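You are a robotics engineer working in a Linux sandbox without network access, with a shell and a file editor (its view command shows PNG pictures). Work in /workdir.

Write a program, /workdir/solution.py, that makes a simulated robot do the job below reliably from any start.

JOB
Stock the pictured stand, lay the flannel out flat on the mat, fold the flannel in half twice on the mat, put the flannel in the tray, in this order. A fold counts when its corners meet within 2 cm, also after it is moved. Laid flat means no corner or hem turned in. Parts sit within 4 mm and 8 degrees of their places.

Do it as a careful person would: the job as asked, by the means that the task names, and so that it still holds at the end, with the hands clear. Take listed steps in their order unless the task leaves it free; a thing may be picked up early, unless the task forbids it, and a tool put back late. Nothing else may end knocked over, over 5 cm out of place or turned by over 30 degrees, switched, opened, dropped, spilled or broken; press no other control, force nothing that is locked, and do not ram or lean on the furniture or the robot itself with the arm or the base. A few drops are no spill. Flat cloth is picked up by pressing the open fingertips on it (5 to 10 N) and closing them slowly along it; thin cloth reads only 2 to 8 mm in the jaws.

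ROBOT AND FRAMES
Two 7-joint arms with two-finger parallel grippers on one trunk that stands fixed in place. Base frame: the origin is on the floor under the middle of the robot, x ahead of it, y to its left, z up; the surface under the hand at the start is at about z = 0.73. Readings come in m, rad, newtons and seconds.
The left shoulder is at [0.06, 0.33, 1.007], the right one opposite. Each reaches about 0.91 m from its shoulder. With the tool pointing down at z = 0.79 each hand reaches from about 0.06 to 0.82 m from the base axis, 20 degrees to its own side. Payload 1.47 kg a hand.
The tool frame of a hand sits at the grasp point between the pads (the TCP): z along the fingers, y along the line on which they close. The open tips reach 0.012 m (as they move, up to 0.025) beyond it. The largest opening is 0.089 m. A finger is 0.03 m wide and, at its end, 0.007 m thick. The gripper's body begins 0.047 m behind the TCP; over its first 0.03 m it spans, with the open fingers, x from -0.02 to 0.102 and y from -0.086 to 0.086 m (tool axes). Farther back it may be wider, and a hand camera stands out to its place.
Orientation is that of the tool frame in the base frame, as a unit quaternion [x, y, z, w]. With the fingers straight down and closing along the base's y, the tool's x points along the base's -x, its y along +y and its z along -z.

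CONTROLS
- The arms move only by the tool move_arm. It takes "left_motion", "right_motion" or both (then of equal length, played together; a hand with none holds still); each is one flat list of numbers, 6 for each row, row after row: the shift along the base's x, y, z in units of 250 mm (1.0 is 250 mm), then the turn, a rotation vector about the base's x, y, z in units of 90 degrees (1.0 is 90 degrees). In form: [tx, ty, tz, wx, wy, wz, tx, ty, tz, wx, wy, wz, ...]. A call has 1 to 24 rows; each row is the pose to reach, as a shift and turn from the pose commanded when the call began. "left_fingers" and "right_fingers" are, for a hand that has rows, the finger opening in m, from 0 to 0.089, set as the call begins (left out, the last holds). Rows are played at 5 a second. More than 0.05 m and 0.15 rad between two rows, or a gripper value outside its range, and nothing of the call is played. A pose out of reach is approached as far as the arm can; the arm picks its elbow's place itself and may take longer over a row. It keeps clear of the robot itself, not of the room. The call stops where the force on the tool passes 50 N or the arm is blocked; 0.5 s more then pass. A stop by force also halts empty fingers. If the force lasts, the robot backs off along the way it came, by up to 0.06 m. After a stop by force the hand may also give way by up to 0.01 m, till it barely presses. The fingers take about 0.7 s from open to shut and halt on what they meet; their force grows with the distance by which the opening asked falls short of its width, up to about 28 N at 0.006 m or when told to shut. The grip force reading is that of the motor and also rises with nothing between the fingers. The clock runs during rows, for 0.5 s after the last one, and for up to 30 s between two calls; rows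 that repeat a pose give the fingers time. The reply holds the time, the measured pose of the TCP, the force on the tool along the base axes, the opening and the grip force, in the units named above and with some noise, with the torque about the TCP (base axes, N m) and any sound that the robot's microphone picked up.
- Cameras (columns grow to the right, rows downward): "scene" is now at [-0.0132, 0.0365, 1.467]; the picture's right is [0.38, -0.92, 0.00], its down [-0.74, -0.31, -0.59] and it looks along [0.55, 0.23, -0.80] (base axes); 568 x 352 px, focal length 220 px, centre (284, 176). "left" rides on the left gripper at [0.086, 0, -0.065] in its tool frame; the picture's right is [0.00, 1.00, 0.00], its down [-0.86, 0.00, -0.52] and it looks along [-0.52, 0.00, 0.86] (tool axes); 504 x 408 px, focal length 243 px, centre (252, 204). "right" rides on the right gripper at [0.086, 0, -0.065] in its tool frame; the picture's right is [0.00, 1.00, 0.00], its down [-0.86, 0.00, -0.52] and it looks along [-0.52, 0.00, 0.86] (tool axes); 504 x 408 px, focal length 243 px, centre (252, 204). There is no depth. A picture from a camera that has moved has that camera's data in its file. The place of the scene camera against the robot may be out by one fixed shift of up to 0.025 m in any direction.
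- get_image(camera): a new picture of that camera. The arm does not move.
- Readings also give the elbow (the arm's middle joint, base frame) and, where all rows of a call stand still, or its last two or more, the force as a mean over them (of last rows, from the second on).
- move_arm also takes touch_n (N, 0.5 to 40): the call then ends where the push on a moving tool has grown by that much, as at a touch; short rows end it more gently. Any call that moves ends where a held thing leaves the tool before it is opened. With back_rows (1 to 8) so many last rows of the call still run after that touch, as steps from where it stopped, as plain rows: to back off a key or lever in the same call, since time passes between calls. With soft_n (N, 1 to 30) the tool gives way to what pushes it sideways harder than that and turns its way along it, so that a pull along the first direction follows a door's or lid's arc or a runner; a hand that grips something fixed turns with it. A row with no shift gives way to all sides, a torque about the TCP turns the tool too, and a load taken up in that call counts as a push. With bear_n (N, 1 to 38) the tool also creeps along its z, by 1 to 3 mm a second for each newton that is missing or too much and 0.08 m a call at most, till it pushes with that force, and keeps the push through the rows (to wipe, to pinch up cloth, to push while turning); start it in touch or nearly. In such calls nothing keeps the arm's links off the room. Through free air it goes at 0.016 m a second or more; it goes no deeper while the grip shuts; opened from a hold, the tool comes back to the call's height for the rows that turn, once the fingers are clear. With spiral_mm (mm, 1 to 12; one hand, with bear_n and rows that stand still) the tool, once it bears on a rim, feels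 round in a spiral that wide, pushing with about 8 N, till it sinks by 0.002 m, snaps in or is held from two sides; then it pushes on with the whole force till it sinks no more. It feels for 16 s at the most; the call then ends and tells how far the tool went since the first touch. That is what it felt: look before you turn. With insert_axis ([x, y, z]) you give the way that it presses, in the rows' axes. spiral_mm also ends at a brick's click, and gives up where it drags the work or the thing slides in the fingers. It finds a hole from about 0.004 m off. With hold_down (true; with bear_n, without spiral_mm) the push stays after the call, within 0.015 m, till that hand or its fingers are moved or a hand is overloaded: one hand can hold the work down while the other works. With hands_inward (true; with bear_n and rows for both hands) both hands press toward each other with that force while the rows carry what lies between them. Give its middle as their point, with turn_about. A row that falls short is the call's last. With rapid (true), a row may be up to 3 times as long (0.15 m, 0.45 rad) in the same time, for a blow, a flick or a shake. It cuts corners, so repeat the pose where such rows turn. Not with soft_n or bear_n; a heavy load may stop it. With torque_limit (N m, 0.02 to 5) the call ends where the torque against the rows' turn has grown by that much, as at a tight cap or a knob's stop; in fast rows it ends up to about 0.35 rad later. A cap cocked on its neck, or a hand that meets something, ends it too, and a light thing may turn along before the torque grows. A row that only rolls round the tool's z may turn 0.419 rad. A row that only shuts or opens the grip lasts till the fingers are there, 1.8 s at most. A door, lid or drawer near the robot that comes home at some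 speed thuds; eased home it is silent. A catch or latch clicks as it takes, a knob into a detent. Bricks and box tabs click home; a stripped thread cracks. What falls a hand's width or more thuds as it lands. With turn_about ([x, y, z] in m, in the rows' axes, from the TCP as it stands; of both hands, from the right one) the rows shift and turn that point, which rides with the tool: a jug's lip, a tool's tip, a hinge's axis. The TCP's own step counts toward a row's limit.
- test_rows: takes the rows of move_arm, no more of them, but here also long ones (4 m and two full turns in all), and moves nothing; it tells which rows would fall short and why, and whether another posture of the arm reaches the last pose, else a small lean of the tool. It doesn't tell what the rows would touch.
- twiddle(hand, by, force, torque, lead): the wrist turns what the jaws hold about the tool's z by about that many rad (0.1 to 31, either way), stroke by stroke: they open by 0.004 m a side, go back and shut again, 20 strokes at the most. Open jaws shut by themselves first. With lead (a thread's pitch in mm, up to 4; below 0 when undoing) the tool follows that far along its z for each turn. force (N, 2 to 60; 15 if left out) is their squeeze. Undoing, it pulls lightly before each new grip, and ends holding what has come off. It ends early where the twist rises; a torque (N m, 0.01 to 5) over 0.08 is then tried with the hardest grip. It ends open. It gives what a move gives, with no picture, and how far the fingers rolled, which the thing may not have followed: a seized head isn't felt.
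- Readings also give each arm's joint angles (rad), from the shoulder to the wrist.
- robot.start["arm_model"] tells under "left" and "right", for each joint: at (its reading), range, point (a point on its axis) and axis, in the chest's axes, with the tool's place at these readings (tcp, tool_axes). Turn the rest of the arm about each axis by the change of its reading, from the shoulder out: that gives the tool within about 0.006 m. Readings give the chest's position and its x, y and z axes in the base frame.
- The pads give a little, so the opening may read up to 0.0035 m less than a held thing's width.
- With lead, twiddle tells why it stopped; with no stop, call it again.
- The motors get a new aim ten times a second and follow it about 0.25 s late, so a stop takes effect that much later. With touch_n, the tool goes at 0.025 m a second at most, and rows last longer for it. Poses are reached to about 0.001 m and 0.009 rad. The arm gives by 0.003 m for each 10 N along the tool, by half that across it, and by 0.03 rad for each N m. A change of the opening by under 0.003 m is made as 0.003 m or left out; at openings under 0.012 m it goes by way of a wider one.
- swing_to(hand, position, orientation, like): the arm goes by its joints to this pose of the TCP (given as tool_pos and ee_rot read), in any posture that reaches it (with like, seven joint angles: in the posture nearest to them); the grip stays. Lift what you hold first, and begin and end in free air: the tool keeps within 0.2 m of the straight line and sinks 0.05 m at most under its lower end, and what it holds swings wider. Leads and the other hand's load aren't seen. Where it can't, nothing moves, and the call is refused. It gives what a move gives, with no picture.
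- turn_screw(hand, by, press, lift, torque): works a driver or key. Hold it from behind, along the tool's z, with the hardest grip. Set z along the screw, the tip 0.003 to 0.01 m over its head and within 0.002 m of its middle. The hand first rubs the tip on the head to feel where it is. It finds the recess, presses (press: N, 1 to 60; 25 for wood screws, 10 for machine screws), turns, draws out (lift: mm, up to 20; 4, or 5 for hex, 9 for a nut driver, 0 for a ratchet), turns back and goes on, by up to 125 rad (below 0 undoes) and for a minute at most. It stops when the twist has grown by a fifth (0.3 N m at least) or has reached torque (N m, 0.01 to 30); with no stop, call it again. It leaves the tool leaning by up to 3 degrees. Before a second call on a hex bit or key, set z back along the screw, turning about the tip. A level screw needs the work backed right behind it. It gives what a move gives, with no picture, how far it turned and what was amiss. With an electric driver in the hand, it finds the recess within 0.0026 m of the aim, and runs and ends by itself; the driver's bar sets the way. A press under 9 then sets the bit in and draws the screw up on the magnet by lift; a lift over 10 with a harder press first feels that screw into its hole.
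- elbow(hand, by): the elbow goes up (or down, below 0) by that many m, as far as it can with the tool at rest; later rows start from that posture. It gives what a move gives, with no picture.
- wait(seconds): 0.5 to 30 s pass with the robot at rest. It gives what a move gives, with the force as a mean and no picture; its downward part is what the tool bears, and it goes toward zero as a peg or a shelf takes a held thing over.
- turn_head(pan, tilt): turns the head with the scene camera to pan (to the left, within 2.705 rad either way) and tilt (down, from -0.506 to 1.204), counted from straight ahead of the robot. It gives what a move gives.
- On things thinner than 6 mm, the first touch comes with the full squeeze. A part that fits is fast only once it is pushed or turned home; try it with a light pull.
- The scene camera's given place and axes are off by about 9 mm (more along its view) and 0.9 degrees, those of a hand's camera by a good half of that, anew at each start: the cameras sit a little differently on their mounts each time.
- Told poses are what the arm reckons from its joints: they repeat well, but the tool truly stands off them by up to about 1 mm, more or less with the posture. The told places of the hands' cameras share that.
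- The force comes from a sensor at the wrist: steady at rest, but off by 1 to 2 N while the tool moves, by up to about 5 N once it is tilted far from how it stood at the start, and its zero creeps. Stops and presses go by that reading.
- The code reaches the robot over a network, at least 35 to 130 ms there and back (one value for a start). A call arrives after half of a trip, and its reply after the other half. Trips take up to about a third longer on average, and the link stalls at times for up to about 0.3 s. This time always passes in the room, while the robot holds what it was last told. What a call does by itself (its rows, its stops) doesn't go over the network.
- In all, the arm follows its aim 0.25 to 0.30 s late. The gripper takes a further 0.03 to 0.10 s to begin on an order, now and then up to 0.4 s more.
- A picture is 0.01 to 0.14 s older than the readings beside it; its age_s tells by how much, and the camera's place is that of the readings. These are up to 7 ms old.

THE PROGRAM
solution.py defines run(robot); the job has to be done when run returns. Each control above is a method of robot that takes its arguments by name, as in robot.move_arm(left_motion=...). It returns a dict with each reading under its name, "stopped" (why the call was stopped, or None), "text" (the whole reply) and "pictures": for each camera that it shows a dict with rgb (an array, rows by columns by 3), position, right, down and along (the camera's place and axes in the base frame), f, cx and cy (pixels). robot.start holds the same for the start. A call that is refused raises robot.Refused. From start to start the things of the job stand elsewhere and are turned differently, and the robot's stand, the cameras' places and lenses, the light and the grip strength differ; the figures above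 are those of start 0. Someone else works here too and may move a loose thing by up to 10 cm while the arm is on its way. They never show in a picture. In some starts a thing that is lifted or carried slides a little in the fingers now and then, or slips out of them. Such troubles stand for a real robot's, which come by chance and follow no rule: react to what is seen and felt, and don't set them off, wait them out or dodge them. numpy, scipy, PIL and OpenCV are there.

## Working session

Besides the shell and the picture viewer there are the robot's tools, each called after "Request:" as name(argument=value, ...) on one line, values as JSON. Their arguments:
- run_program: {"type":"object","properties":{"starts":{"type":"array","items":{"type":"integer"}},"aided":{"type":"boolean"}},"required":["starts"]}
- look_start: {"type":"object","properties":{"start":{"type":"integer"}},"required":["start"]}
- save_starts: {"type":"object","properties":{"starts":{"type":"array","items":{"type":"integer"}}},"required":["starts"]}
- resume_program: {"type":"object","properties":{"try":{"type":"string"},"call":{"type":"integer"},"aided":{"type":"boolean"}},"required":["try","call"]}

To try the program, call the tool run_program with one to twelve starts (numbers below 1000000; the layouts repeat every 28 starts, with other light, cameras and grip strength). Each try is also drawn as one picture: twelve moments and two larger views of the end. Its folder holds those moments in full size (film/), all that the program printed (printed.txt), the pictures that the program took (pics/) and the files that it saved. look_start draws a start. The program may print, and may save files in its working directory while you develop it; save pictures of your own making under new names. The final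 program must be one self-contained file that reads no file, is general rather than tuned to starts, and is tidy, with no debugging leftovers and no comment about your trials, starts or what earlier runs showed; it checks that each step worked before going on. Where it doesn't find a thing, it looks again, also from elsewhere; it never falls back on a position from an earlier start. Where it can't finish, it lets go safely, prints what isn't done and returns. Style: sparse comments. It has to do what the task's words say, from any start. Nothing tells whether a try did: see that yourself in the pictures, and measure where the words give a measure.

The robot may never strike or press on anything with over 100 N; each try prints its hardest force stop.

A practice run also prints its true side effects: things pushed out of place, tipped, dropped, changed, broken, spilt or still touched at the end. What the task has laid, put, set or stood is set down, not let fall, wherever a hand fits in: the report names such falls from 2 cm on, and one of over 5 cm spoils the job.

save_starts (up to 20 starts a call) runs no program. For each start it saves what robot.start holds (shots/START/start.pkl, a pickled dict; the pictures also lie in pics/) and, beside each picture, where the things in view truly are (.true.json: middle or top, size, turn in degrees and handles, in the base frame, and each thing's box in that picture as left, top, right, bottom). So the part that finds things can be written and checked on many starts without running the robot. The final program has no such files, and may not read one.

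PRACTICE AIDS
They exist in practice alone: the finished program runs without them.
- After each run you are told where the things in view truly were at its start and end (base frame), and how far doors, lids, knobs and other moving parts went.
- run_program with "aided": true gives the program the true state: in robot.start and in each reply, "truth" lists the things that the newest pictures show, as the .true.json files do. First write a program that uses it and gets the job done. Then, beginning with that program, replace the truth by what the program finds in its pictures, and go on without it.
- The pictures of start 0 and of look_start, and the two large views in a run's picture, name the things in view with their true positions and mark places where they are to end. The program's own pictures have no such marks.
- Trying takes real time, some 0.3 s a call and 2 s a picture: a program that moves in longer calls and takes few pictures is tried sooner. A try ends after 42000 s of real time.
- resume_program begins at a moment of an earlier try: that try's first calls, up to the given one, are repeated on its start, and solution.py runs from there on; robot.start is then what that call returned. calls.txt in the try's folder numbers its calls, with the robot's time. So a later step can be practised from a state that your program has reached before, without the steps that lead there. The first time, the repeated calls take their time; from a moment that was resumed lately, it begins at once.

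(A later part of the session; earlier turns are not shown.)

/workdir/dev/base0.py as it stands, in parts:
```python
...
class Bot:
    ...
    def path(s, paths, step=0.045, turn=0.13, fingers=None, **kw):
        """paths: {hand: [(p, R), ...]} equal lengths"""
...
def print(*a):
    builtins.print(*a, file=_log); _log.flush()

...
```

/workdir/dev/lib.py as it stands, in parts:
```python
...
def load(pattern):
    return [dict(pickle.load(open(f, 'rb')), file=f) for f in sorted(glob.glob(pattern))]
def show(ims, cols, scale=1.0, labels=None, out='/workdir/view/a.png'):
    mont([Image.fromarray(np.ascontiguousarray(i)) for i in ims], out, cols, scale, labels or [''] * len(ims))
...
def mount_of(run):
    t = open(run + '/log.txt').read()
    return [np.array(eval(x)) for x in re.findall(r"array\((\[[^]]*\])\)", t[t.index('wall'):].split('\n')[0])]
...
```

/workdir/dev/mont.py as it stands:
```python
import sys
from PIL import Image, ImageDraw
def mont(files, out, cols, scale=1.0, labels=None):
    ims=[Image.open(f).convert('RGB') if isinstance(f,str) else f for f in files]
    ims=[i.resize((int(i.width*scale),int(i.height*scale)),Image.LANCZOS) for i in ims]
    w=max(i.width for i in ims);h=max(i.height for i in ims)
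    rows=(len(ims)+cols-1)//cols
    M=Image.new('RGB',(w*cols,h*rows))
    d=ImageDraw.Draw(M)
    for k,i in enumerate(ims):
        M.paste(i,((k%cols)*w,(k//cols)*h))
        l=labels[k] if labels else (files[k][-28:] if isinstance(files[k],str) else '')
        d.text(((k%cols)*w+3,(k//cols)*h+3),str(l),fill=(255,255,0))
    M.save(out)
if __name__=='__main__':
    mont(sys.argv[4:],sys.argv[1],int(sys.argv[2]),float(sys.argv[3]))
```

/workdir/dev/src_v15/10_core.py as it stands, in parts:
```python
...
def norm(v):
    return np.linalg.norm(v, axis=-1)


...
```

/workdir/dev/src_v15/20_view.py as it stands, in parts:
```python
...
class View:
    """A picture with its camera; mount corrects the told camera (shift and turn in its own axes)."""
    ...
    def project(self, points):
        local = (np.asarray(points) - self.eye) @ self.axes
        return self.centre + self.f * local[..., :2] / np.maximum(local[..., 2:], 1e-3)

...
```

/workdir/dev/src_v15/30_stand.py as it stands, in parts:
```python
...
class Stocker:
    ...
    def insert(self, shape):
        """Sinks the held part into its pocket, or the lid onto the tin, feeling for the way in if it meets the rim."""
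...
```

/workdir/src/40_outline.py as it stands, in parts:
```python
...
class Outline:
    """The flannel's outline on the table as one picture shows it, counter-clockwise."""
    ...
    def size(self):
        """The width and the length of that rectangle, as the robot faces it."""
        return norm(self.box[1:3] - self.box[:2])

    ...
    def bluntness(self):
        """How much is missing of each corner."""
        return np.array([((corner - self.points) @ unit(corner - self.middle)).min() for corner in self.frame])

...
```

```bash
cd /workdir && cat dev/devtools.py; cat dev/q7.py; cat dev/lib.py | head -60; ls runs/081_start560 | head -30; nproc
```

```text
# ---- development only
import builtins, os, pickle, time
np.set_printoptions(precision=4, suppress=True, linewidth=200)
START = int(os.getcwd().split('start')[-1].split('_')[0]) if 'start' in os.getcwd() else 0
_log = open('log.txt', 'w') if 'runs' in os.getcwd() else None
def print(*a):
    builtins.print(*a, file=_log, flush=True)
TRUTH = {}
class Spy:
    """Logs calls and saves pictures."""
    STD = ('tool_pos', 'ee_rot', 'wrist_force', 'moment', 'finger_gap', 'finger_force', 'joint angles', 'elbow:', 'mean force', 'joints allow', 'chest', 'head pan', 'stops so far')
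    def __init__(s, robot):
        s.r = robot; s.start = robot.start; s.Refused = robot.Refused; s.n = 0; s.last = robot.start; s.calls = open('trace.txt', 'w')
        TRUTH.update({t['name']: t for t in robot.start.get('truth', [])})
    def __getattr__(s, name):
        def call(**k):
            import sys
            f = sys._getframe(1); chain = []
            while f and len(chain) < 6:
                if f.f_code.co_name not in ('play', 'move', 'go', 'stay', 'look', '<module>', '<dictcomp>', '<listcomp>'): chain.append(f.f_code.co_name)
                if f.f_code.co_name == 'run': break
                f = f.f_back
            r = getattr(s.r, name)(**k); s.n += 1
            TRUTH.update({t['name']: t for t in r.get('truth', [])})
            extra = [l for l in r['text'].split('\n') if not l.startswith('t:') and not any(x in l[:32] for x in s.STD) and l != 'taken']
            if name == 'get_image':
                p = r['pictures'][k['camera']]
                pickle.dump({**p, 'truth': {t['name']: t for t in r.get('truth', [])}, 'state': {a: b for a, b in s.last.items() if a not in ('pictures', 'truth', 'text')}, 'by': chain}, open('p%03d_%s_%s.pkl' % (s.n, k['camera'], chain[0]), 'wb'))
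                line = k['camera']
            elif 't' in r:
                s.last = r
                line = 't=%.1f ' % r['t'] + str({a: b for a, b in k.items() if 'motion' not in a})
                for h in HANDS:
                    if h + '_motion' in k or k.get('hand') == h:
                        line += ' | %s %s F%s g%s/%s J%s' % (h[0], r[h + '_tool_pos'], r.get(h + '_mean force', r[h + '_wrist_force']), r[h + '_finger_gap'], r[h + '_finger_force'], np.round(r[h + '_joint angles'], 1).tolist())
            else: line = ''
            s.calls.write('%d %s %s %s %s\n' % (s.n, '<'.join(chain[:3]), name, line, extra or '')); s.calls.flush()
            if name != 'test_rows' and any(('out of reach' in l or 'passed its limit' in l or 'blocked' in l) for l in extra): print('!!', s.n, chain[:2], str(extra)[:200])
            return r
        return call

NAMES = {'stand': 'polishing stand', 'tin': 'wax tin', 'lid': 'wax tin lid', 'block': 'buffing block', 'rouge': 'rouge bar', 'board': 'polishing board'}
def against_truth(t):
    T = TRUTH.get(NAMES.get(t.shape.name, t.shape.name))
    if not T: return ''
    return '[%s t%.1f/%d%s]' % (((t.p - T.get('centre', T.get('top'))) * 1000).round(1), np.degrees(t.tilt), T.get('tilt', 0),
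                                '' if t.shape.form == 'disc' else ' y%.1f' % wrap(np.degrees(t.yaw) - T['yaw'], 0, 90))
def errors(bench):
    return '\n'.join('%s %.2f %s' % (s.name, t.score, against_truth(t)) for s, t in bench.things.items())
def cloth_truth():
    t = TRUTH.get('flannel')
    if not t: return ''
    c = np.array(t['own_corners']); worst = 1000 * max(norm(a - b) for a in c for b in c)
    pairs = sorted(1000 * norm(c[i] - c[j]) for i in range(4) for j in range(i))[:2]
    return 'open %s top %s %s own %s' % (t['lies_open'], t['top_z'], 'ALL %.0f' % worst if worst < 90 else 'PAIRS %.0f %.0f' % tuple(pairs) if pairs[1] < 60 else '', ' '.join('%d,%d,%d' % tuple(np.round((np.array(c) - [0, 0, .73]) * 1000)) for c in t['own_corners']))
dbg = print
def dbg_look(folder, tag, hands=None):
    if not TRUTH: return
    def call():
        for h in (hands or sorted(folder.holding) or HANDS): folder.rig.look(h)
    call.__code__ = call.__code__.replace(co_name='dbg' + tag)
    call()
    print(tag, cloth_truth(), [folder.rig.pose(h).point([0, 0, .0255]) for h in sorted(folder.holding)], [folder.rig.gap(h) for h in sorted(folder.holding)])
def corner_truth(p):
    t = TRUTH.get('flannel')
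    if not t: return ''
    c = np.array(t['own_corners']); k = np.argmin(norm(c[:, :2] - p))
    return 'c%d%s' % (k, np.round((c[k] - vec(p, TABLE)) * 1000).astype(int).tolist())
import sys; sys.path.insert(0,'/workdir/dev')
from lib import *
ims,lab=[],[]
for r in sys.argv[1:]:
    run=glob.glob('runs/%s_start%s'%tuple(r.split('/')))[0]
    for v in views_of(run,'p*_view_of.pkl'):
        t=v.truth.get('flannel')
        if not t or 'find_tray' in v.picture['by']: continue
        c=np.array(t['own_corners']); A=max(norm(a-b) for a in c for b in c)
        if A<.05:
            m=np.array(t['centre']); pl=Plan(m,.22,.0005,.736); im=pl.draw(v,v.rgb)[0].astype(np.float32)
            g=im[...,1]; im=np.clip((im-np.percentile(im,5))*255/(np.percentile(im,99.5)-np.percentile(im,5)),0,255).astype(np.uint8).copy()
            for q,col in zip(c[np.argsort(-c[:,2])],((255,0,0),(255,255,0),(0,255,0),(0,255,255))): cv2.circle(im,tuple(int(x) for x in pl.pixel(q[:2])),2,col,-1)
            ims.append(im); lab.append('%s A%.0f'%(r,A*1000)); break
show(ims,4,0.9,lab)
"""Loads src/*.py into this namespace for offline work."""
import glob, pickle, sys, time
for _f in sorted(glob.glob('/workdir/src/*.py')):
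    exec(compile(open(_f).read(), _f, 'exec'))
np.set_printoptions(precision=4, suppress=True, linewidth=200)
from PIL import Image
sys.path.insert(0, '/workdir/dev')
from mont import mont
def load(pattern):
    return [dict(pickle.load(open(f, 'rb')), file=f) for f in sorted(glob.glob(pattern))]
def show(ims, cols, scale=1.0, labels=None, out='/workdir/view/a.png'):
    mont([Image.fromarray(np.ascontiguousarray(i)) for i in ims], out, cols, scale, labels or [''] * len(ims))
NAMES = {'stand': 'polishing stand', 'tin': 'wax tin', 'lid': 'wax tin lid', 'block': 'buffing block', 'rouge': 'rouge bar', 'board': 'polishing board'}
def overlay(view, things, half=60, zoom=3, centre=None, ):
    c = view.project(things[0].p if centre is None else centre).round()
    im = cv2.resize(cv2.getRectSubPix(view.rgb, (2 * half + 1, 2 * half + 1), tuple(c)), None, fx=zoom, fy=zoom, interpolation=cv2.INTER_CUBIC)
    for t in things:
        for q in t.edges_in(view)[1]:
            q = (q - c + half + .5) * zoom - .5
            cv2.circle(im, (int(round(q[0] * 8)), int(round(q[1] * 8))), 8, (0, 255, 255), -1, cv2.LINE_AA, 3)
    return im
def tilt_deg(t): return np.degrees(np.arccos(np.clip(t.axis[2], -1, 1)))
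def yaw_deg(t): return np.degrees(angle_of(t.rot.apply([1, 0, 0])))
def layout(s):
    import json
    T = {}
    for f in glob.glob('/workdir/shots/%d/**/*.true.json' % (s % 28), recursive=True):
        t = json.load(open(f)); t = t if isinstance(t, list) else t.get('things', t)
        T.update({x['name']: x for x in t})
    return T
def against_truth(t): return ""
import re
def mount_of(run):
    t = open(run + '/log.txt').read()
    return [np.array(eval(x)) for x in re.findall(r"array\((\[[^]]*\])\)", t[t.index('wall'):].split('\n')[0])]
def views_of(run, pattern):
    m = mount_of(run); out = []
    for p in load(run + '/' + pattern):
        h = 'right' if '_right_' in p['file'] else 'left'
        v = View(p, m[h == 'right'], p['state'][h + '_finger_gap']); v.truth = p['truth']; v.state = p['state']; v.file = p['file']
        v.pose = Pose.of(p['state'][h + '_tool_pos'], Rot.from_quat(p['state'][h + '_ee_rot']), 0); out.append(v)
    return out
def true_thing(shape, truth):
    t = truth[NAMES[shape.name]]
    return Thing(shape, t['centre'], turned(np.radians(t['yaw']))), t['tilt']
def cloth_truth(): return ''
def corner_truth(p): return ''
def dbg(*a): pass
def dbg_look(*a): pass
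calls.txt
film
film.png
log.txt
p003_left_survey.pkl
p004_right_survey.pkl
p006_left_survey.pkl
p007_right_survey.pkl
p009_left_survey.pkl
p010_right_survey.pkl
p012_left_survey.pkl
p013_right_survey.pkl
p015_left_survey.pkl
p016_right_survey.pkl
p020_left_view_of.pkl
p023_left_view_of.pkl
p026_left_take.pkl
p039_left_view_of.pkl
p042_left_view_of.pkl
p045_left_view_of.pkl
p048_left_view_of.pkl
p051_left_take.pkl
p054_left_view_of.pkl
p057_left_view_of.pkl
p060_left_view_of.pkl
p063_left_view_of.pkl
p066_left_take.pkl
p074_left_hover.pkl
p080_left_line_up.pkl
p084_left_insert.pkl
2
```

```bash
cd /workdir && for s in 560 563 566 567 570 577 578 580 581 583 584 586; do echo "== $s"; cut -c1-150 runs/081_start$s/printed.txt | grep -v '^fold1'; done
```

```text
== 560
stocked t=213
flat 3.503 g3.2 g2.9 u67.7/s27.7/b1,17  2301 o0.80 z1,1,1,13 >0 t=296
flat 1.021 g2.9 g2.9 u3.9/s4.7/b7,3 c1.0 c10.6  3210 o0.99 z10,10,2,1 >0 t=383
flat 0.501 g2.9 g2.9 u2.7/s6.9/b1,5 c0.3 c2.7  3012 o0.99 z1,10,13,1 >1 t=465
fold2 g3.6 g4.3 hang131,145,144,138 171,175 f.979 A16 x-9,0,-5,-15 y0,0,5,-5 z7,3,2,3 >3 t=582
stow g4.3,5.8 hang140,153,151,149 171,173 f.986 A9 x-8,0,-4,-7 y3,0,4,1 z11,9,8,7 >4 t=641
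end t=643
== 563
stocked t=253
flat 2.303 g2.4 g3.1 u76.5/s27.8/b12,11  2301 o0.84 z1,-2,1,6 >0 t=385
flat 1.821 g2.7 g2.7 u1.6/s5.5/b4,4 c0.0 c16.4  3210 o0.99 z15,12,1,1 >0 t=474
flat 0.001 g2.7 g2.7 u8.4/s5.0/b2,10 c2.9 c11.3  3012 o0.99 z1,7,13,1 >0 t=562
flat -0.12 g2.4 g2.7 u2.5/s5.7/b4,6 c4.0 c18.1  3210 o1.00 z17,13,1,2 >0 t=663
flat -0.01 g2.7 g3.1 u2.8/s3.5/b1,10 c2.6 c11.4  3012 o0.99 z1,9,7,1 >0 t=750
flat -0.21 g2.7 g2.4 u2.8/s6.7/b3,6 c3.2 c16.3  3210 o0.99 z16,15,5,1 >0 t=848
flat -0.01 g3.1 g3.1 u2.5/s2.6/b1,10 c2.6 c11.1  3012 o0.99 z1,9,7,1 >1 t=934
fold2 g3.7 g4.4 hang135,146,147,138 173,177 f.977 A18 x-8,0,-2,-14 y7,0,5,-8 z8,7,1,3 >3 t=1060
stow g4.1,5.1 hang140,153,154,149 172,174 f.967 A15 x-5,0,0,-6 y12,0,3,-1 z13,13,6,6 >4 t=1123
end t=1125
== 566
stocked t=308
flat 2.003 g2.0 g10.7 u48.0/s13.8/b10,13  2301 o0.88 z1,1,3,5 >0 t=406
flat 1.021 g3.2 g2.9 u58.3/s5.7/b3,7  3210 o0.85 z18,3,13,1 >0 t=476
flat 1.603 g3.2 g2.3 u10.5/s6.9/b5,10 c8.0  2301 o0.98 z1,1,10,12 >0 t=560
flat 2.121 g2.9 g2.9 u4.6/s6.1/b4,3 c3.0 c8.3  3210 o0.99 z9,11,10,1 >1 t=648
fold2 g4.1 g4.9 hang119,128,125,126 174,173 f.965 A17 x-4,0,-1,-5 y1,0,2,-6 z16,12,1,1 >3 t=769
stow g8.7,11.6 171,172 f.980 A18 x-6,0,-1,-5 y1,0,3,-6 z18,12,1,1 >3 t=815
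stow g4.1,12.5 172,170 f.977 A20 x-8,0,-2,-5 y1,0,2,-7 z19,13,1,1 >3 t=865
stow g4.3,12.5 172,169 f.983 A19 x-8,0,-2,-4 y0,0,2,-8 z18,13,1,1 >3 t=912
stow g4.3,11.9 172,170 f.974 A19 x-8,0,-1,-3 y0,0,2,-8 z19,13,2,2 >3 t=957
stow g3.5,8.4 hang107,133,131,167 179,185 f.912 A47 x-19,0,-2,24 y-6,0,-2,9 z21,14,5,10 >0 t=1019
flat TOP 0.200 g2.9 g2.3 u189.5/s48.4/b42,26  0310 o0.60 z4,1,16,4 >0 t=1106
flat TOP 4.210 g3.5 g2.9 u74.5/s21.2/b12,29  3012 o0.82 z1,20,2,1 >0 t=1176
flat 3.521 g2.3 g2.3 u73.5/s22.7/b8,26  0123 o0.81 z25,3,1,1 >0 t=1253
flat 2.110 g3.2 g3.2 u51.2/s18.8/b-5,27  3012 o0.86 z1,32,4,1 >0 t=1327
flat 1.701 g2.9 g3.2 u49.8/s7.5/b-4,27  3012 o0.84 z1,43,3,1 >0 t=1394
end t=1461
== 567
stocked t=264
flat 3.203 g3.5 g3.2 u47.0/s12.2/b7,11  2301 o0.87 z1,1,2,11 >0 t=372
flat 1.103 g5.1 g2.7 u40.2/s6.5/b7,9  2301 o0.92 z1,1,3,11 >0 t=435
flat 1.521 g2.4 g3.2 u8.2/s3.1/b9,4 c4.6 c4.2  3210 o1.00 z7,12,2,4 >1 t=521
fold2 g3.5 g4.9 hang123,145,133,132 171,182 f.962 A22 x-19,0,-10,-21 y-1,0,3,-6 z16,4,1,2 >0 t=643
flat TOP 0.212 g2.4 g4.3 u185.6/s9.2/b9,14  P16,22 far336,31 near324,15 z5,11,11,15 >0 t=713
flat TOP 3.713 g2.7 g3.2 u194.5/s21.8/b14,12  0133 o0.52 z6,1,8,8 >0 t=778
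flat 2.303 g3.2 g2.7 u177.2/s37.0/b8,46  0031 o0.54 z1,1,15,1 >0 t=851
flat TOP 3.731 g4.1 g3.5 u226.3/s104.5/b53,18  2130 o0.49 z2,4,7,13 >0 t=927
flat TOP 2.130 g3.2 g3.2 u123.6/s56.8/b-1,28  1032 o0.63 z25,13,26,2 >0 t=996
flat 3.923 g3.2 g2.7 u61.2/s25.9/b5,13  0321 o0.81 z16,17,1,24 >0 t=1082
flat 1.721 g2.7 g2.4 u17.3/s7.4/b19,9  0123 o0.98 z5,1,7,1 >0 t=1148
flat 0.903 g2.7 g3.2 u10.2/s3.0/b1,10 c3.4 c13.7  1032 o0.98 z11,6,15,1 >0 t=1238
flat -0.32 g2.7 g1.9 u7.8/s0.7/b6,8 c4.1 c8.5  1230 o1.00 z11,1,12,6 >1 t=1326
end t=1414
== 570
stocked t=238
flat 6.3 g2.7 u153.7/s31.7/b28,23  3012 o0.53 z2,-1,1,1 >0 t=337
flat 4.003 g2.4 g2.7 u14.7/s7.2/b5,10  2301 o0.95 z1,1,1,12 >0 t=409
flat 3.101 g2.4 g3.1 u8.9/s3.3/b10,5 c7.5 c1.2  2103 o0.99 z1,1,1,10 >1 t=494
fold2 g6.1 g5.1 hang147,149,154,144 175,175 f.980 A20 x1,0,-2,-12 y-12,0,-8,-12 z14,12,1,1 >3 t=618
stow g4.8,12.2 175,175 f.962 A21 x1,0,0,-10 y-12,0,-10,-14 z15,13,1,1 >3 t=660
stow g3.7,4.4 hang131,143,150,149 175,173 f.954 A27 x-8,0,4,2 y-23,0,-13,-11 z7,19,7,5 >4 t=721
end t=723
== 577
stocked t=209
flat 2.703 g3.2 g2.9 u13.4/s11.3/b6,7  2301 o0.97 z1,1,1,2 >0 t=356
flat 0.821 g2.9 g2.9 u-1.1/s3.6/b2,2 c4.1 c11.8  3210 o1.00 z11,13,10,5 >0 t=445
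flat -0.10 g2.9 g2.9 u0.7/s4.1/b2,4 c1.4 c3.7  3012 o1.00 z1,5,11,1 >1 t=533
fold2 g3.5 g3.8 206,265 f.731 P9,12 far-11,-4 near-5,-7 z6,5,1,1 >0 t=646
flat TOP -0.10 g3.8 u218.0/s9.3/b14,20  P13,17 far247,-35 near243,-23 z5,1,1,5 >0 t=697
flat TOP 3.123 g2.6 g3.2 u214.7/s13.7/b16,24  2230 o0.41 z1,1,3,4 >0 t=779
flat 5.602 g2.9 g2.9 u192.1/s28.3/b6,31  2203 o0.46 z4,4,2,19 >0 t=857
flat TOP 3.423 g2.9 g3.2 u30.2/s2.0/b1,4  1230 o0.90 z4,8,10,10 >0 t=935
flat 0.501 g2.6 g1.9 u41.6/s22.8/b4,10  2103 o0.93 z1,4,5,11 >0 t=1010
flat -0.01 g2.9 g2.9 u7.9/s8.0/b3,3 c6.8 c7.2  2103 o0.98 z1,1,1,10 >1 t=1099
flat TOP -1.01 g1.9 g2.9 u7.8/s0.3/b7,4 c5.0 c8.9  1230 o1.00 z9,1,1,7 >0 t=1232
flat -0.03 g2.9 g2.9 u1.2/s1.6/b3,5 c2.9 c3.8  1032 o0.98 z1,13,13,2 >1 t=1315
end t=1363
== 578
stocked t=237
flat 2.703 g3.6 g3.2 u60.6/s41.5/b-2,14  2301 o0.80 z1,2,26,1 >0 t=345
flat 0.621 g2.8 g12.8 u41.5/s2.1/b0,5  3210 o0.89 z6,4,20,1 >0 t=415
flat 1.230 g2.8 g3.2 u-2.4/s5.3/b0,7 c8.4  2301 o0.98 z1,9,11,12 >0 t=491
flat 1.421 g2.8 g2.8 u4.3/s3.0/b5,4 c3.2 c4.0  3210 o0.99 z2,11,1,1 >1 t=578
fold2 g4.0 g4.4 hang136,144,140,138 173,175 f.974 A15 x-4,0,-6,-14 y0,0,2,-5 z10,2,1,1 >3 t=698
stow g4.4,6.4 hang132,150,146,149 172,172 f.982 A14 x-11,0,-2,-5 y-5,0,-4,-7 z15,7,6,5 >4 t=756
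end t=759
== 580
stocked t=260
flat 2.103 g1.6 g4.1 u55.0/s5.0/b8,16  2301 o0.87 z1,1,1,7 >0 t=357
flat 1.501 g2.7 g2.7 u3.1/s0.9/b2,5 c12.4  2103 o1.00 z9,9,10,15 >0 t=432
flat 0.923 g2.7 g2.4 u7.5/s1.2/b8,3 c1.1 c8.0  1230 o1.00 z4,1,1,1 >1 t=521
fold2 g4.1 g4.9 hang130,135,126,127 174,174 f.975 A25 x-3,0,-14,-21 y0,0,-7,-11 z11,10,1,2 >3 t=639
stow g4.1,5.9 hang136,149,144,150 174,172 f.971 A13 x-7,0,-2,-4 y-5,0,-2,-2 z17,17,6,5 >4 t=699
end t=701
== 581
STOCK FAILED Trouble('there is no room to grip the block')
flat 2.023 u266.6/s23.8/b11,10  3002 o0.20 z2,12,12,3 >0 t=224
flat 2.103 g1.5 g2.8 u66.8/s7.0/b18,12  2301 o0.86 z1,35,1,7 >0 t=294
flat 1.901 g2.8 g2.8 u2.1/s2.3/b1,4 c1.2 c1.1  2103 o1.00 z1,9,12,1 >1 t=378
fold2 g3.6 g4.3 hang118,126,128,120 171,174 f.963 A20 x-4,0,-5,-19 y-2,0,-4,-4 z5,3,1,1 >3 t=493
stow g3.2,4.8 hang135,148,150,150 179,171 f.947 A18 x-10,0,-1,-4 y-7,0,-18,-12 z10,8,7,5 >4 t=550
end t=552
== 583
stocked t=250
flat 2.903 g1.5 g2.8 u10.6/s13.7/b4,6  2301 o0.98 z1,1,1,9 >0 t=359
flat 0.821 g2.8 g2.8 u2.7/s6.1/b3,7 c0.7 c7.2  3210 o0.98 z5,10,5,1 >1 t=446
fold2 g3.6 g4.1 202,253 f.770 P13,19 far-12,1 near-19,-3 z7,1,1,1 >0 t=560
flat TOP -0.12 g4.1 u231.4/s6.3/b10,22  P14,19 far214,-55 near214,-55 z1,1,1,1 >0 t=616
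flat TOP 1.403 g2.0 g2.0 u41.3/s25.9/b9,4  1032 o0.89 z2,5,4,6 >0 t=704
flat 1.621 g2.0 g2.8 u4.4/s2.1/b4,4 c7.7 c2.3  0123 o1.00 z1,17,1,8 >1 t=796
flat TOP 1.202 g2.8 g2.4 u185.3/s23.8/b13,41  2032 o0.57 z3,11,13,3 >0 t=920
flat TOP 2.021 g2.8 g4.1 u157.0/s19.1/b23,14  0123 o0.71 z1,5,1,6 >0 t=992
flat 2.223 g2.4 g2.8 u23.8/s5.8/b5,26  0321 o1.00 z6,1,12,1 >0 t=1060
flat 3.401 g2.4 g2.0 u16.1/s4.2/b11,4  3012 o0.99 z10,1,34,1 >0 t=1128
flat 0.632 g2.8 g2.8 u4.5/s1.7/b4,6 c2.5 c6.8  0321 o1.00 z8,9,12,1 >1 t=1216
fold2 g3.6 g4.8 hang125,127,132,121 170,175 f.971 A19 x0,0,1,-13 y2,0,3,-1 z14,6,4,1 >3 t=1338
stow g4.3,6.0 hang134,147,150,145 177,173 f.964 A16 x-7,0,2,-3 y-7,0,0,2 z18,11,7,5 >4 t=1397
end t=1400
== 584
stocked t=355
flat 3.103 g4.0 g2.7 u170.2/s31.6/b21,4  2302 o0.64 z1,1,32,1 >0 t=493
flat 3.521 g2.4 g2.4 u139.6/s95.9/b2,34  3200 o0.71 z9,14,5,5 >0 t=567
flat 1.603 g2.7 g2.0 u4.0/s9.1/b3,5  2301 o0.99 z1,2,12,16 >0 t=649
flat 0.621 g2.7 g2.4 u5.6/s6.9/b6,6 c3.1 c5.1  3210 o1.00 z7,10,1,1 >1 t=740
fold2 g3.6 g4.8 hang117,134,127,126 172,178 f.968 A19 x-12,0,-5,-15 y-2,0,6,-2 z15,1,1,1 >3 t=864
stow g4.4,4.8 hang130,150,148,149 177,175 f.953 A21 x-15,0,-2,-7 y-6,0,4,0 z18,6,5,5 >4 t=924
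end t=927
== 586
stocked t=272
flat 2.403 g1.6 g10.1 u82.8/s20.3/b7,5  2301 o0.83 z5,1,1,1 >0 t=370
flat 1.521 g2.9 g2.9 u11.0/s4.3/b5,8 c0.1 c27.0  3210 o0.98 z21,1,1,1 >0 t=455
flat 0.101 g2.9 g2.0 u7.6/s8.6/b2,7 c5.6 c7.9  3012 o0.99 z1,6,11,6 >1 t=536
fold2 g2.3 181,332 f.873 P9,9 far-5,7 near-3,-4 z4,3,1,9 >0 t=624
flat TOP -0.20 g2.9 g2.9 u36.3/s2.7/b2,9  0321 o0.91 z3,6,7,1 >0 t=695
flat 1.301 g2.9 g2.3 u3.6/s5.8/b1,4 c1.4 c5.2  3012 o1.00 z2,8,11,3 >1 t=781
fold2 g3.6 g4.9 hang127,140,135,129 171,176 f.979 A18 x-7,0,-8,-17 y1,0,1,-6 z7,5,3,1 >3 t=897
stow g4.3,5.9 hang136,153,151,151 171,174 f.985 A13 x-12,0,-2,-7 y3,0,3,2 z10,12,10,5 >4 t=956
end t=959
```

```bash
cd /workdir && grep -H '^fold1' runs/0{62,72,78,81}_start*/printed.txt | grep -v '>2' | cut -c6-190; echo; grep -H '^fold1' runs/081_start{567,577,583,586}/printed.txt | cut -c6-190; grep -c '^fold1' runs/0{62,72,78,81}_start*/printed.txt | awk -F: '{s+=$2} END {print s}'
```

```text
072_start513/printed.txt:fold1  342,337 f.961 3012 o0.97 z2,10,15,1 >1 t=521
078_start541/printed.txt:fold1 g2.4,2.4 172,352 f.952 P17,22 far-13,-4 near-16,-1 z15,5,11,26 >0 t=631
078_start544/printed.txt:fold1 g2.4,2.4 170,347 f.972 P5,6 far-6,-2 near-4,-3 z1,1,3,5 >0 t=444
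081_start577/printed.txt:fold1 g2.6,2.6 182,354 f.920 P16,36 far-15,-5 near-14,33 z8,6,9,11 >0 t=1152
081_start583/printed.txt:fold1 g2.4,2.8 172,346 f.946 P14,20 far14,-2 near16,-8 z1,1,1,9 >0 t=854

081_start567/printed.txt:fold1 g3.2,2.4 171,346 f.969 P12,14 far-11,-1 near-11,-4 z9,1,9,9 >2 t=578
081_start567/printed.txt:fold1 g2.4,2.4 172,342 f.980 P7,13 far-11,0 near-3,-3 z8,1,1,6 >2 t=1377
081_start577/printed.txt:fold1 g2.6,2.6 170,343 f.985 P10,13 far-9,-5 near-8,-10 z5,5,1,1 >2 t=588
081_start577/printed.txt:fold1 g2.6,2.6 182,354 f.920 P16,36 far-15,-5 near-14,33 z8,6,9,11 >0 t=1152
081_start583/printed.txt:fold1 g2.4,2.4 171,343 f.971 P11,14 far-12,2 near-8,-8 z7,1,1,3 >2 t=501
081_start583/printed.txt:fold1 g2.4,2.8 172,346 f.946 P14,20 far14,-2 near16,-8 z1,1,1,9 >0 t=854
081_start583/printed.txt:fold1 g2.4,2.4 171,342 f.974 P6,6 far2,0 near5,-4 z9,3,1,2 >2 t=1270
081_start586/printed.txt:fold1 g2.3,2.3 171,342 f.978 P9,12 far-5,7 near-4,-10 z4,4,1,7 >2 t=585
081_start586/printed.txt:fold1 g2.3,2.3 170,344 f.981 P4,9 far-2,1 near-3,-8 z4,1,1,3 >2 t=832
48
```

```bash
cd /workdir && sed -n '1,6p;330,372p' runs/082_start581/calls.txt | cut -c1-220; cat runs/082_start581/pics/$(ls runs/082_start581/pics | grep json | tail -1); ls runs/082_start581/pics | grep png | tail -30 | tr '\n' ' '; ls runs/082_start581/film; df -h . | tail -1
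```

```text
1 0.8 s move_arm
2 3.2 s move_arm
3 3.3 s get_image
4 3.5 s get_image
5 5.5 s move_arm
6 5.6 s get_image
330 487.8 s test_rows
331 489.4 s move_arm
332 489.5 s test_rows
333 492.5 s move_arm
334 492.6 s test_rows
335 495.3 s move_arm
336 495.4 s get_image
337 495.5 s get_image
338 497.5 s move_arm
339 499.5 s move_arm
340 500.6 s move_arm
341 501.6 s move_arm
342 507.2 s move_arm
343 508.2 s move_arm
344 509.4 s move_arm
345 510.9 s move_arm
346 516.3 s move_arm
347 517.7 s move_arm
348 519.4 s move_arm
349 523.2 s move_arm
350 524.4 s move_arm
351 526.1 s move_arm
352 526.2 s test_rows
353 530.2 s move_arm
354 530.3 s test_rows
355 534.5 s move_arm
356 534.6 s get_image
357 535.1 s test_rows
358 538.2 s move_arm
359 538.3 s test_rows
360 544.1 s move_arm
361 545.5 s move_arm
362 545.6 s test_rows
363 548.6 s move_arm
364 548.7 s get_image
365 548.9 s get_image
366 550.7 s move_arm
367 552.8 s move_arm
368 553.8 s move_arm
369 554.8 s move_arm
370 555.9 s move_arm
371 557.4 s move_arm
372 558.4 s move_arm
{"position": [0.3737, -0.046, 1.0308], "right": [1.0, -0.001, 0.0042], "down": [-0.0024, -0.9342, 0.3569], "along": [0.0035, -0.3569, -0.9342], "f": 243.3, "cx": 252.0, "cy": 204.0, "age_s": 0.027}228_right.png 247_left.png 251_left.png 258_left.png 264_right.png 267_right.png 270_right.png 273_right.png 279_left.png 284_right.png 296_left.png 318_left.png 321_left.png 327_right.png 338_left.png 360_left.png 363_left.png 368_left.png 380_left.png 381_right.png 402_left.png 410_left.png 411_right.png 439_left.png 442_right.png 450_left.png 451_right.png 463_left.png 464_right.png 479_right.png 00_0s.png
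01_26s.png
02_60s.png
03_82s.png
04_120s.png
05_156s.png
06_219s.png
07_274s.png
08_379s.png
09_475s.png
10_620s.png
11_658s.png
/dev/vda        252G   15G   67G  19% /
```

```bash
cd /workdir && cat > dev/g1.py <<'E'
import sys; sys.path.insert(0,'/workdir/dev')
from lib import *
import os
rows=[]
for run in sorted(glob.glob('runs/0[4-8]*_start*')):
    if int(run[5:8])<45 or not os.path.exists(run+'/log.txt'): continue
    try: m=mount_of(run)
    except Exception: continue
    for f in sorted(glob.glob(run+'/p*_view_of.pkl')):
        p=pickle.load(open(f,'rb')); t=p['truth'].get('flannel')
        if not t or p['by'][1:2]!=['run'] and 'look' not in p['by'] : continue
        if any(x in p['by'] for x in ('find_tray','is_flat','check_leaflet')): continue
        c=np.array(t['own_corners']); A=max(norm(a-b) for a in c for b in c)
        if A>.06: continue
        h='right' if '_right_' in f else 'left'
        rows.append((f,p,m[h=='right'],p['state'][h+'_finger_gap']))
pickle.dump(rows,open('/tmp/packets.pkl','wb'))
import collections
print(len(rows),collections.Counter((r[0][5:8],tuple(r[1]['by'][:3])) for r in rows))
E
time python3 dev/g1.py
```

```text
113 Counter({('072', ('view_of', 'run')): 33, ('081', ('view_of', 'run')): 26, ('078', ('view_of', 'run')): 25, ('048', ('view_of', 'run')): 13, ('045', ('view_of', 'run')): 9, ('053', ('view_of', 'run')): 4, ('055', ('view_of', 'run')): 2, ('054', ('view_of', 'run')): 1})
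real	0m5.877s
user	0m0.915s
sys	0m1.469s
```

```bash
cd /workdir && ls runs | cut -c1-3 | uniq -c | tr '\n' ' '; for r in 060_start443 062_start460 058_start392 069_start476; do ls runs/$r 2>/dev/null | tail -8 | tr '\n' ' '; echo; grep -n -m2 wall runs/$r/log.txt | cut -c1-200; done
```

```text
      1 003       1 004       4 005       6 006       9 007       8 008       6 009      12 010       1 011       1 012       1 013       1 014       1 015       1 016       1 017       1 018      12 019       1 020       1 021       1 022       1 023       1 024       1 025       1 026       1 027       1 028       1 029       1 030       1 031       1 032       1 033       1 034      12 035       1 036       1 037       1 038       1 039       1 040       1 041       1 042       1 043       1 044      12 045       1 046       1 047      12 048      12 049      12 050       1 051       1 052       1 053       1 054       1 055       1 056       1 057      12 058       1 059      12 060       1 061      12 062       1 063       1 064       1 065       1 066       1 067       1 068      12 069      12 070       1 071      12 072       1 073       1 074       1 075       1 076       1 077      12 078       1 079       1 080      12 081       1 082 p278_right_dbgdown.pkl p286_right_view_of.pkl p290_right_view_of.pkl p293_right_view_of.pkl pics printed.txt solution.py trace.txt 
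10:wall 0.6003767510869098 {'left': array([ 0.0028, -0.0011,  0.0051, -0.0077, -0.0001, -0.0033]), 'right': array([-0.0007,  0.0031,  0.0016,  0.0013, -0.0066, -0.0055])}
p276_right_dbgdown.pkl p284_right_view_of.pkl p288_right_view_of.pkl p291_right_view_of.pkl pics printed.txt solution.py trace.txt 
10:wall 0.6004043463332751 {'left': array([-0.0014, -0.0028,  0.0042,  0.0044,  0.0096, -0.0083]), 'right': array([ 0.0022, -0.0029, -0.0079,  0.0007, -0.0019, -0.0041])}
p719_left_dbgshut.pkl p720_right_dbgshut.pkl p725_left_dbghang.pkl p726_right_dbghang.pkl pics printed.txt solution.py trace.txt 
10:wall 0.6008472388496608 {'left': array([ 0.0059,  0.0036,  0.0058,  0.0013, -0.0062, -0.0061]), 'right': array([ 0.0022, -0.0015, -0.0016,  0.0039,  0.0002,  0.0002])}
grep: runs/069_start476/log.txt: No such file or directory
```

```bash
cd /workdir && python3 - <<'E'
import pickle,glob
for f in sorted(glob.glob('runs/062_start460/p*.pkl'))[-14:]:
    p=pickle.load(open(f,'rb')); print(f[-28:],p['by'],p['position'].round(3),'flannel' in p['truth'])
E
```

```text
rt460/p229_right_dbgdown.pkl ['dbgdown', 'dbg_look', 'dbg_look', 'lay_down', 'second_fold', '_frun'] [0.333 0.008 0.835] True
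art460/p237_left_view_of.pkl ['view_of', '_frun', 'run'] [0.391 0.195 1.01 ] True
rt460/p243_right_view_of.pkl ['view_of', 'extra_views', 'packet', '_frun', 'run'] [ 0.524 -0.088  0.86 ] True
rt460/p246_right_view_of.pkl ['view_of', 'extra_views', 'packet', '_frun', 'run'] [0.517 0.046 0.89 ] True
rt460/p251_right_view_of.pkl ['view_of', 'find_tray', 'stow', '_frun', 'run'] [ 0.437 -0.057  1.06 ] True
t460/p259_left_take_both.pkl ['take_both', 'take_up', 'take_packet', 'stow', '_frun', 'run'] [0.312 0.315 0.881] True
460/p260_right_take_both.pkl ['take_both', 'take_up', 'take_packet', 'stow', '_frun', 'run'] [ 0.307 -0.002  0.881] True
_start460/p271_left_stow.pkl ['stow', '_frun', 'run'] [0.583 0.048 1.006] True
start460/p272_right_stow.pkl ['stow', '_frun', 'run'] [ 0.587 -0.266  1.004] True
rt460/p273_right_dbghigh.pkl ['dbghigh', 'dbg_look', 'dbg_look', 'lay_down', 'stow', '_frun'] [ 0.587 -0.266  1.004] True
rt460/p276_right_dbgdown.pkl ['dbgdown', 'dbg_look', 'dbg_look', 'lay_down', 'stow', '_frun'] [ 0.377 -0.27   0.834] True
rt460/p284_right_view_of.pkl ['view_of', '_frun', 'run'] [ 0.437 -0.072  1.03 ] True
rt460/p288_right_view_of.pkl ['view_of', 'extra_views', 'stowed', '_frun', 'run'] [ 0.574 -0.343  0.86 ] True
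rt460/p291_right_view_of.pkl ['view_of', 'extra_views', 'stowed', '_frun', 'run'] [ 0.568 -0.209  0.89 ] True
```

```bash
cd /workdir && sed -i "s/if not t or p\['by'\]\[1:2\]!=\['run'\] and 'look' not in p\['by'\] : continue/if not t: continue/" dev/g1.py && python3 dev/g1.py && cat > dev/g2.py <<'E'
import sys; sys.path.insert(0,'/workdir/dev')
from lib import *
rows=pickle.load(open('/tmp/packets.pkl','rb')); out=[]
for f,p,m,gap in rows:
    if 'extra_views' in p['by'] or p['position'][2]<0.97 or int(f[5:8]) not in (48,50,58,60,62,69,72,78,81): continue
    t=p['truth']['flannel']; c=np.array(t['own_corners']); A=max(norm(a-b) for a in c for b in c); A2=max(norm((a-b)[:2]) for a in c for b in c)
    tray=t['centre'][1]<0.03
    v=View(p,m,gap); o=Outline(v,np.array(t['centre'][:2]),.5,0.007+0.004*tray)
    if not o.whole: continue
    out.append((tray,A*1000,A2*1000,f[5:8]+'/'+f.split('start')[1][:3]+'/'+f.split('/p')[1][:3],o.size*1000,o.area/o.size.prod(),o.bluntness()*1000,(c[:,2].max()-c[:,2].min())*1000))
for r in sorted(out,key=lambda r:r[:2]):
    if r[0]: print('tray','A%.0f/%.0f'%r[1:3],r[3],r[4].round(),'f%.3f'%r[5],'b',r[6].round(),'z%.0f'%r[7])
pickle.dump(out,open('/tmp/feat.pkl','wb'))
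E
python3 dev/g2.py
```

```text
398 Counter({('058', ('view_of', '_frun', 'run')): 69, ('050', ('view_of', 'extra_view', '_more')): 44, ('069', ('view_of', '_frun', 'run')): 38, ('072', ('view_of', 'run')): 33, ('081', ('view_of', 'run')): 26, ('060', ('view_of', '_frun', 'run')): 25, ('078', ('view_of', 'run')): 25, ('060', ('view_of', 'extra_views', 'packet')): 24, ('060', ('view_of', 'extra_views', 'stowed')): 24, ('050', ('view_of', '_more', 'run')): 18, ('062', ('view_of', 'extra_views', 'packet')): 16, ('062', ('view_of', '_frun', 'run')): 15, ('048', ('view_of', 'run')): 13, ('062', ('view_of', 'extra_views', 'stowed')): 12, ('045', ('view_of', 'run')): 9, ('053', ('view_of', 'run')): 4, ('055', ('view_of', 'run')): 2, ('054', ('view_of', 'run')): 1})
tray A8/8 060/422/292 [170. 173.] f0.982 b [4. 4. 2. 3.] z5
tray A9/9 081/560/420 [171. 173.] f0.985 b [2. 1. 3. 3.] z4
tray A9/7 060/431/331 [172. 177.] f0.974 b [3. 2. 2. 2.] z7
tray A9/6 048/331/688 [171. 173.] f0.980 b [3. 6. 2. 2.] z9
tray A10/8 060/438/280 [175. 174.] f0.965 b [4. 4. 3. 2.] z9
tray A10/8 060/429/479 [172. 172.] f0.984 b [3. 5. 4. 3.] z9
tray A13/12 081/586/606 [171. 174.] f0.986 b [5. 2. 3. 2.] z7
tray A13/9 081/580/454 [174. 172.] f0.971 b [3. 1. 4. 3.] z12
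tray A14/13 048/330/513 [173. 174.] f0.968 b [3. 0. 6. 3.] z3
tray A14/14 062/460/284 [174. 173.] f0.973 b [2. 1. 7. 4.] z5
tray A14/13 060/435/284 [178. 174.] f0.961 b [4. 1. 5. 7.] z5
tray A14/12 081/578/497 [172. 171.] f0.984 b [3. 1. 6. 4.] z10
tray A15/13 081/563/644 [172. 174.] f0.966 b [1. 1. 1. 2.] z7
tray A15/15 060/425/282 [173. 170.] f0.976 b [4. 3. 3. 0.] z5
tray A16/16 062/448/296 [174. 172.] f0.979 b [1. 2. 7. 3.] z5
tray A16/16 062/453/314 [173. 172.] f0.974 b [3. 3. 8. 2.] z5
tray A16/11 081/583/820 [176. 173.] f0.964 b [3. 2. 8. 5.] z13
tray A16/14 048/320/488 [172. 173.] f0.976 b [3. 1. 6. 2.] z13
tray A17/17 072/513/439 [172. 179.] f0.972 b [5. 1. 5. 1.] z4
tray A18/17 072/518/533 [175. 172.] f0.956 b [1. 0. 7. 4.] z4
tray A18/17 062/449/268 [172. 173.] f0.968 b [3. 3. 6. 4.] z7
tray A18/18 081/581/340 [180. 171.] f0.942 b [ 1.  3.  3. 12.] z5
tray A18/18 060/421/325 [184. 173.] f0.943 b [ 3. -0.  1.  9.] z4
tray A20/19 072/507/420 [171. 173.] f0.967 b [2. 2. 7. 4.] z8
tray A20/19 062/452/486 [173. 175.] f0.965 b [ 4.  4. 12.  2.] z9
tray A20/20 072/506/481 [179. 175.] f0.958 b [2. 3. 9. 4.] z4
tray A21/12 060/428/374 [173. 174.] f0.972 b [5. 2. 8. 2.] z17
tray A21/16 081/584/575 [177. 175.] f0.954 b [ 4.  2. 11.  5.] z13
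tray A21/20 069/497/417 [171. 173.] f0.968 b [4. 2. 7. 3.] z11
tray A22/20 069/497/431 [172. 173.] f0.967 b [4. 2. 7. 2.] z11
tray A22/22 072/504/449 [173. 180.] f0.955 b [4. 2. 6. 3.] z5
tray A23/14 069/484/355 [177. 172.] f0.953 b [ 1.  1.  4. 10.] z18
tray A23/14 069/484/345 [176. 171.] f0.955 b [2. 1. 4. 9.] z18
tray A23/20 062/450/404 [173. 179.] f0.959 b [ 7.  2. 10.  1.] z11
tray A23/23 060/443/286 [174. 177.] f0.958 b [ 3.  5. 11.  2.] z3
tray A23/23 060/426/326 [173. 185.] f0.940 b [ 3.  4. 14.  5.] z5
tray A23/23 060/420/418 [174. 182.] f0.936 b [3. 2. 7. 4.] z5
tray A24/19 048/324/397 [171. 173.] f0.985 b [3. 2. 3. 1.] z17
tray A25/24 078/537/330 [168. 178.] f0.963 b [2. 3. 6. 3.] z3
tray A25/24 069/503/486 [173. 181.] f0.943 b [ 4.  1. 11.  3.] z11
tray A25/25 062/462/286 [174. 187.] f0.931 b [ 3.  4. 15.  4.] z8
tray A25/25 072/531/502 [175. 182.] f0.947 b [ 2.  4. 14.  3.] z6
tray A25/24 072/515/795 [174. 173.] f0.975 b [3. 2. 2. 8.] z10
tray A25/13 069/498/309 [174. 173.] f0.953 b [4. 2. 4. 9.] z22
tray A25/25 069/503/495 [174. 181.] f0.942 b [ 4.  1. 11.  3.] z11
tray A26/23 072/526/534 [173. 179.] f0.950 b [ 4.  1. 12.  3.] z13
tray A26/15 069/498/322 [175. 172.] f0.955 b [3. 3. 3. 9.] z22
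tray A26/26 069/482/458 [175. 176.] f0.966 b [5. 1. 5. 9.] z5
tray A27/27 069/482/467 [176. 175.] f0.963 b [ 4.  1.  4. 10.] z3
tray A27/24 081/570/439 [175. 174.] f0.954 b [ 2. -2. 11.  2.] z14
tray A28/27 048/325/432 [176. 184.] f0.917 b [ 9. 10.  8.  5.] z9
tray A28/26 078/540/569 [180. 175.] f0.943 b [ 3. -1. 11.  7.] z8
tray A28/28 069/485/358 [174. 182.] f0.950 b [ 2.  5.  5. 10.] z9
tray A29/28 069/485/368 [174. 182.] f0.950 b [2. 5. 5. 9.] z9
tray A29/29 060/440/453 [175. 189.] f0.917 b [3. 2. 9. 1.] z6
tray A32/27 048/318/504 [174. 177.] f0.965 b [ 3. -0.  5.  4.] z19
tray A47/46 081/566/678 [179. 185.] f0.909 b [ 8.  5. 12.  1.] z16
tray A47/47 072/519/514 [172. 177.] f0.963 b [5. 2. 4. 8.] z6
```

```bash
cd /workdir && python3 - <<'E'
import pickle
out=pickle.load(open('/tmp/feat.pkl','rb')); seen=set()
for r in sorted(out,key=lambda r:r[3]):
    if not r[0]:
        k=r[3][:7]
        r=r+(k not in seen,); seen.add(k); out[[o[3] for o in out].index(r[3])]=r
for r in sorted(out,key=lambda r:r[:2]):
    if not r[0] and r[8] and r[1]<31 and r[3][:3]>='060': print('A%.0f/%.0f'%r[1:3],r[3],r[4].round(),'f%.3f'%r[5],'b',r[6].round(),'z%.0f'%r[7])
E
```

```text
A11/11 078/545/296 [172. 175.] f0.981 b [1. 2. 9. 4.] z4
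A11/11 062/460/237 [172. 173.] f0.982 b [1. 1. 3. 2.] z7
A11/10 060/431/280 [172. 175.] f0.974 b [1. 2. 1. 2.] z9
A11/11 072/506/437 [173. 176.] f0.983 b [2. 2. 6. 3.] z5
A13/11 078/540/343 [171. 176.] f0.983 b [3. 2. 5. 3.] z12
A13/11 078/536/319 [174. 178.] f0.949 b [ 1.  3. -1.  7.] z9
A13/9 060/429/393 [172. 173.] f0.982 b [2. 1. 1. 3.] z11
A14/14 062/453/265 [171. 172.] f0.981 b [0. 1. 2. 1.] z3
A14/13 072/507/356 [173. 174.] f0.970 b [ 2. -0.  1.  3.] z8
A15/15 062/449/222 [172. 175.] f0.978 b [1. 1. 7. 2.] z7
A15/15 081/578/457 [173. 175.] f0.972 b [2. 0. 4. 3.] z9
A16/16 081/560/379 [172. 175.] f0.973 b [1. 1. 4. 2.] z5
A17/9 081/566/501 [173. 174.] f0.965 b [1. 1. 2. 2.] z15
A17/17 072/519/450 [171. 176.] f0.963 b [3. 2. 8. 1.] z4
A17/17 072/513/396 [172. 177.] f0.959 b [3. 0. 5. 1.] z4
A18/17 072/531/439 [175. 175.] f0.961 b [ 4.  0.  5. -1.] z5
A18/18 081/563/603 [173. 178.] f0.978 b [2. 1. 3. 0.] z7
A18/10 060/428/321 [173. 175.] f0.977 b [1. 1. 5. 3.] z16
A18/18 060/422/242 [170. 173.] f0.981 b [4. 1. 4. 2.] z3
A18/18 081/586/566 [171. 176.] f0.979 b [3. 1. 4. 2.] z6
A18/18 062/452/437 [174. 177.] f0.977 b [ 2. -1.  8.  1.] z7
A19/15 081/584/538 [173. 177.] f0.965 b [3. 1. 7. 2.] z14
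A19/15 081/583/783 [172. 174.] f0.971 b [3. 0. 1. 4.] z13
A19/19 062/448/247 [173. 175.] f0.970 b [2. 1. 5. 0.] z3
A19/19 072/515/697 [172. 176.] f0.973 b [ 2. -1.  2.  2.] z14
A20/19 081/581/304 [171. 174.] f0.965 b [ 3. -1.  5.  3.] z4
A20/16 072/526/489 [175. 180.] f0.959 b [ 2. -0. 10.  4.] z11
A20/17 060/438/229 [172. 175.] f0.971 b [2. 3. 2. 2.] z11
A20/17 081/570/373 [175. 175.] f0.980 b [ 2. -1.  1.  1.] z13
A20/20 072/504/386 [172. 181.] f0.958 b [1. 1. 6. 4.] z5
A21/21 078/537/235 [173. 177.] f0.978 b [ 2. -0.  4.  2.] z3
A21/21 062/450/358 [170. 182.] f0.972 b [3. 1. 8. 0.] z11
A21/21 060/425/229 [173. 174.] f0.980 b [ 2. -1.  5.  2.] z3
A21/21 069/482/328 [172. 177.] f0.965 b [4. 1. 7. 1.] z12
A21/21 060/435/232 [171. 177.] f0.972 b [3. 1. 6. 2.] z5
A22/22 081/567/413 [171. 183.] f0.958 b [3. 1. 6. 1.] z15
A23/22 060/421/276 [175. 175.] f0.973 b [ 2. -1.  7.  2.] z3
A23/22 069/497/306 [172. 174.] f0.983 b [ 2. -0.  5.  2.] z7
A23/23 078/546/286 [173. 174.] f0.976 b [2. 1. 0. 2.] z9
A24/12 069/498/229 [173. 175.] f0.978 b [1. 0. 4. 3.] z21
A24/24 060/443/236 [173. 178.] f0.966 b [ 3. -0.  5.  1.] z3
A24/23 062/473/485 [176. 175.] f0.976 b [1. 0. 3. 2.] z11
A25/25 072/518/444 [174. 175.] f0.967 b [ 3. -2.  6.  2.] z6
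A25/24 081/580/417 [174. 174.] f0.971 b [ 2. -0.  5.  2.] z10
A25/25 069/503/403 [174. 183.] f0.945 b [ 4.  0. 10.  5.] z11
A26/25 060/426/273 [173. 178.] f0.967 b [ 3. -1.  9.  1.] z5
A26/21 069/484/260 [173. 177.] f0.976 b [1. 1. 4. 2.] z21
A27/27 060/420/366 [175. 177.] f0.964 b [ 4. -1.  8.  1.] z3
A27/27 069/485/242 [173. 176.] f0.965 b [ 3. -1.  5.  0.] z6
A29/29 072/529/427 [172. 184.] f0.944 b [2. 3. 5. 2.] z6
A30/30 060/440/404 [174. 180.] f0.959 b [ 4. -1.  8.  1.] z4
```

```bash
cd /workdir && cat > dev/g3.py <<'E'
import sys; sys.path.insert(0,'/workdir/dev')
from lib import *
rows=pickle.load(open('/tmp/packets.pkl','rb')); ims=[];lab=[]
k=int(sys.argv[1])
sel=[r for r in rows if 'packet' in r[1]['by'] and (abs(r[1]['position'][2]-0.86)<.01)==(k==0)]
def A(r):
    c=np.array(r[1]['truth']['flannel']['own_corners']); return max(norm(a-b) for a in c for b in c)
for r in sorted(sel,key=A)[:20]:
    f,p,m,gap=r; v=View(p,m,gap); c=np.array(p['truth']['flannel']['own_corners'])
    cc=v.project(c.mean(0)).round(); H,W,Z=35,55,3
    im=cv2.resize(cv2.getRectSubPix(v.rgb,(2*W+1,2*H+1),tuple(cc)),None,fx=Z,fy=Z,interpolation=cv2.INTER_CUBIC).astype(np.float32)
    im=np.clip((im-np.percentile(im,2))*255/(np.percentile(im,99.5)-np.percentile(im,2)),0,255).astype(np.uint8).copy()
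    for q,col in zip(c[np.argsort(-c[:,2])],((255,0,0),(255,255,0),(0,255,0),(0,255,255))):
        q=(v.project(q)-cc+[W,H]+.5)*Z-.5; cv2.circle(im,(int(q[0]),int(q[1])),2,col,-1)
    ims.append(im); lab.append('%s A%.0f'%(f[5:8]+'/'+f.split('start')[1][:3],A(r)*1000))
show(ims,4,1.0,lab)
E
python3 dev/g3.py 0; grep -n -A8 'def extra_views' dev/exp_c8.py
```

```text
43:def extra_views(self, o):
44-    self.bench.park('left')
45-    for v in ((0.13, -4.4, 0.9), (0.16, -3.6, 0.3)): self.bench.view_of('right', o.box[2], *v)
46-    self.bench.park('right')
47-def _frun(self):
48-    def untouched_sheet(outline): return not self.touched and outline.unevenness() < 0.016
49-    def untouched_strip(outline): return not self.touched and outline.is_folded(SIDE / 2, SIDE, self.leeway + 0.004)
50-    def strip(o):
51-        LINE.append('v%d %s' % (self.is_strip(o), mm(o.size)))
```

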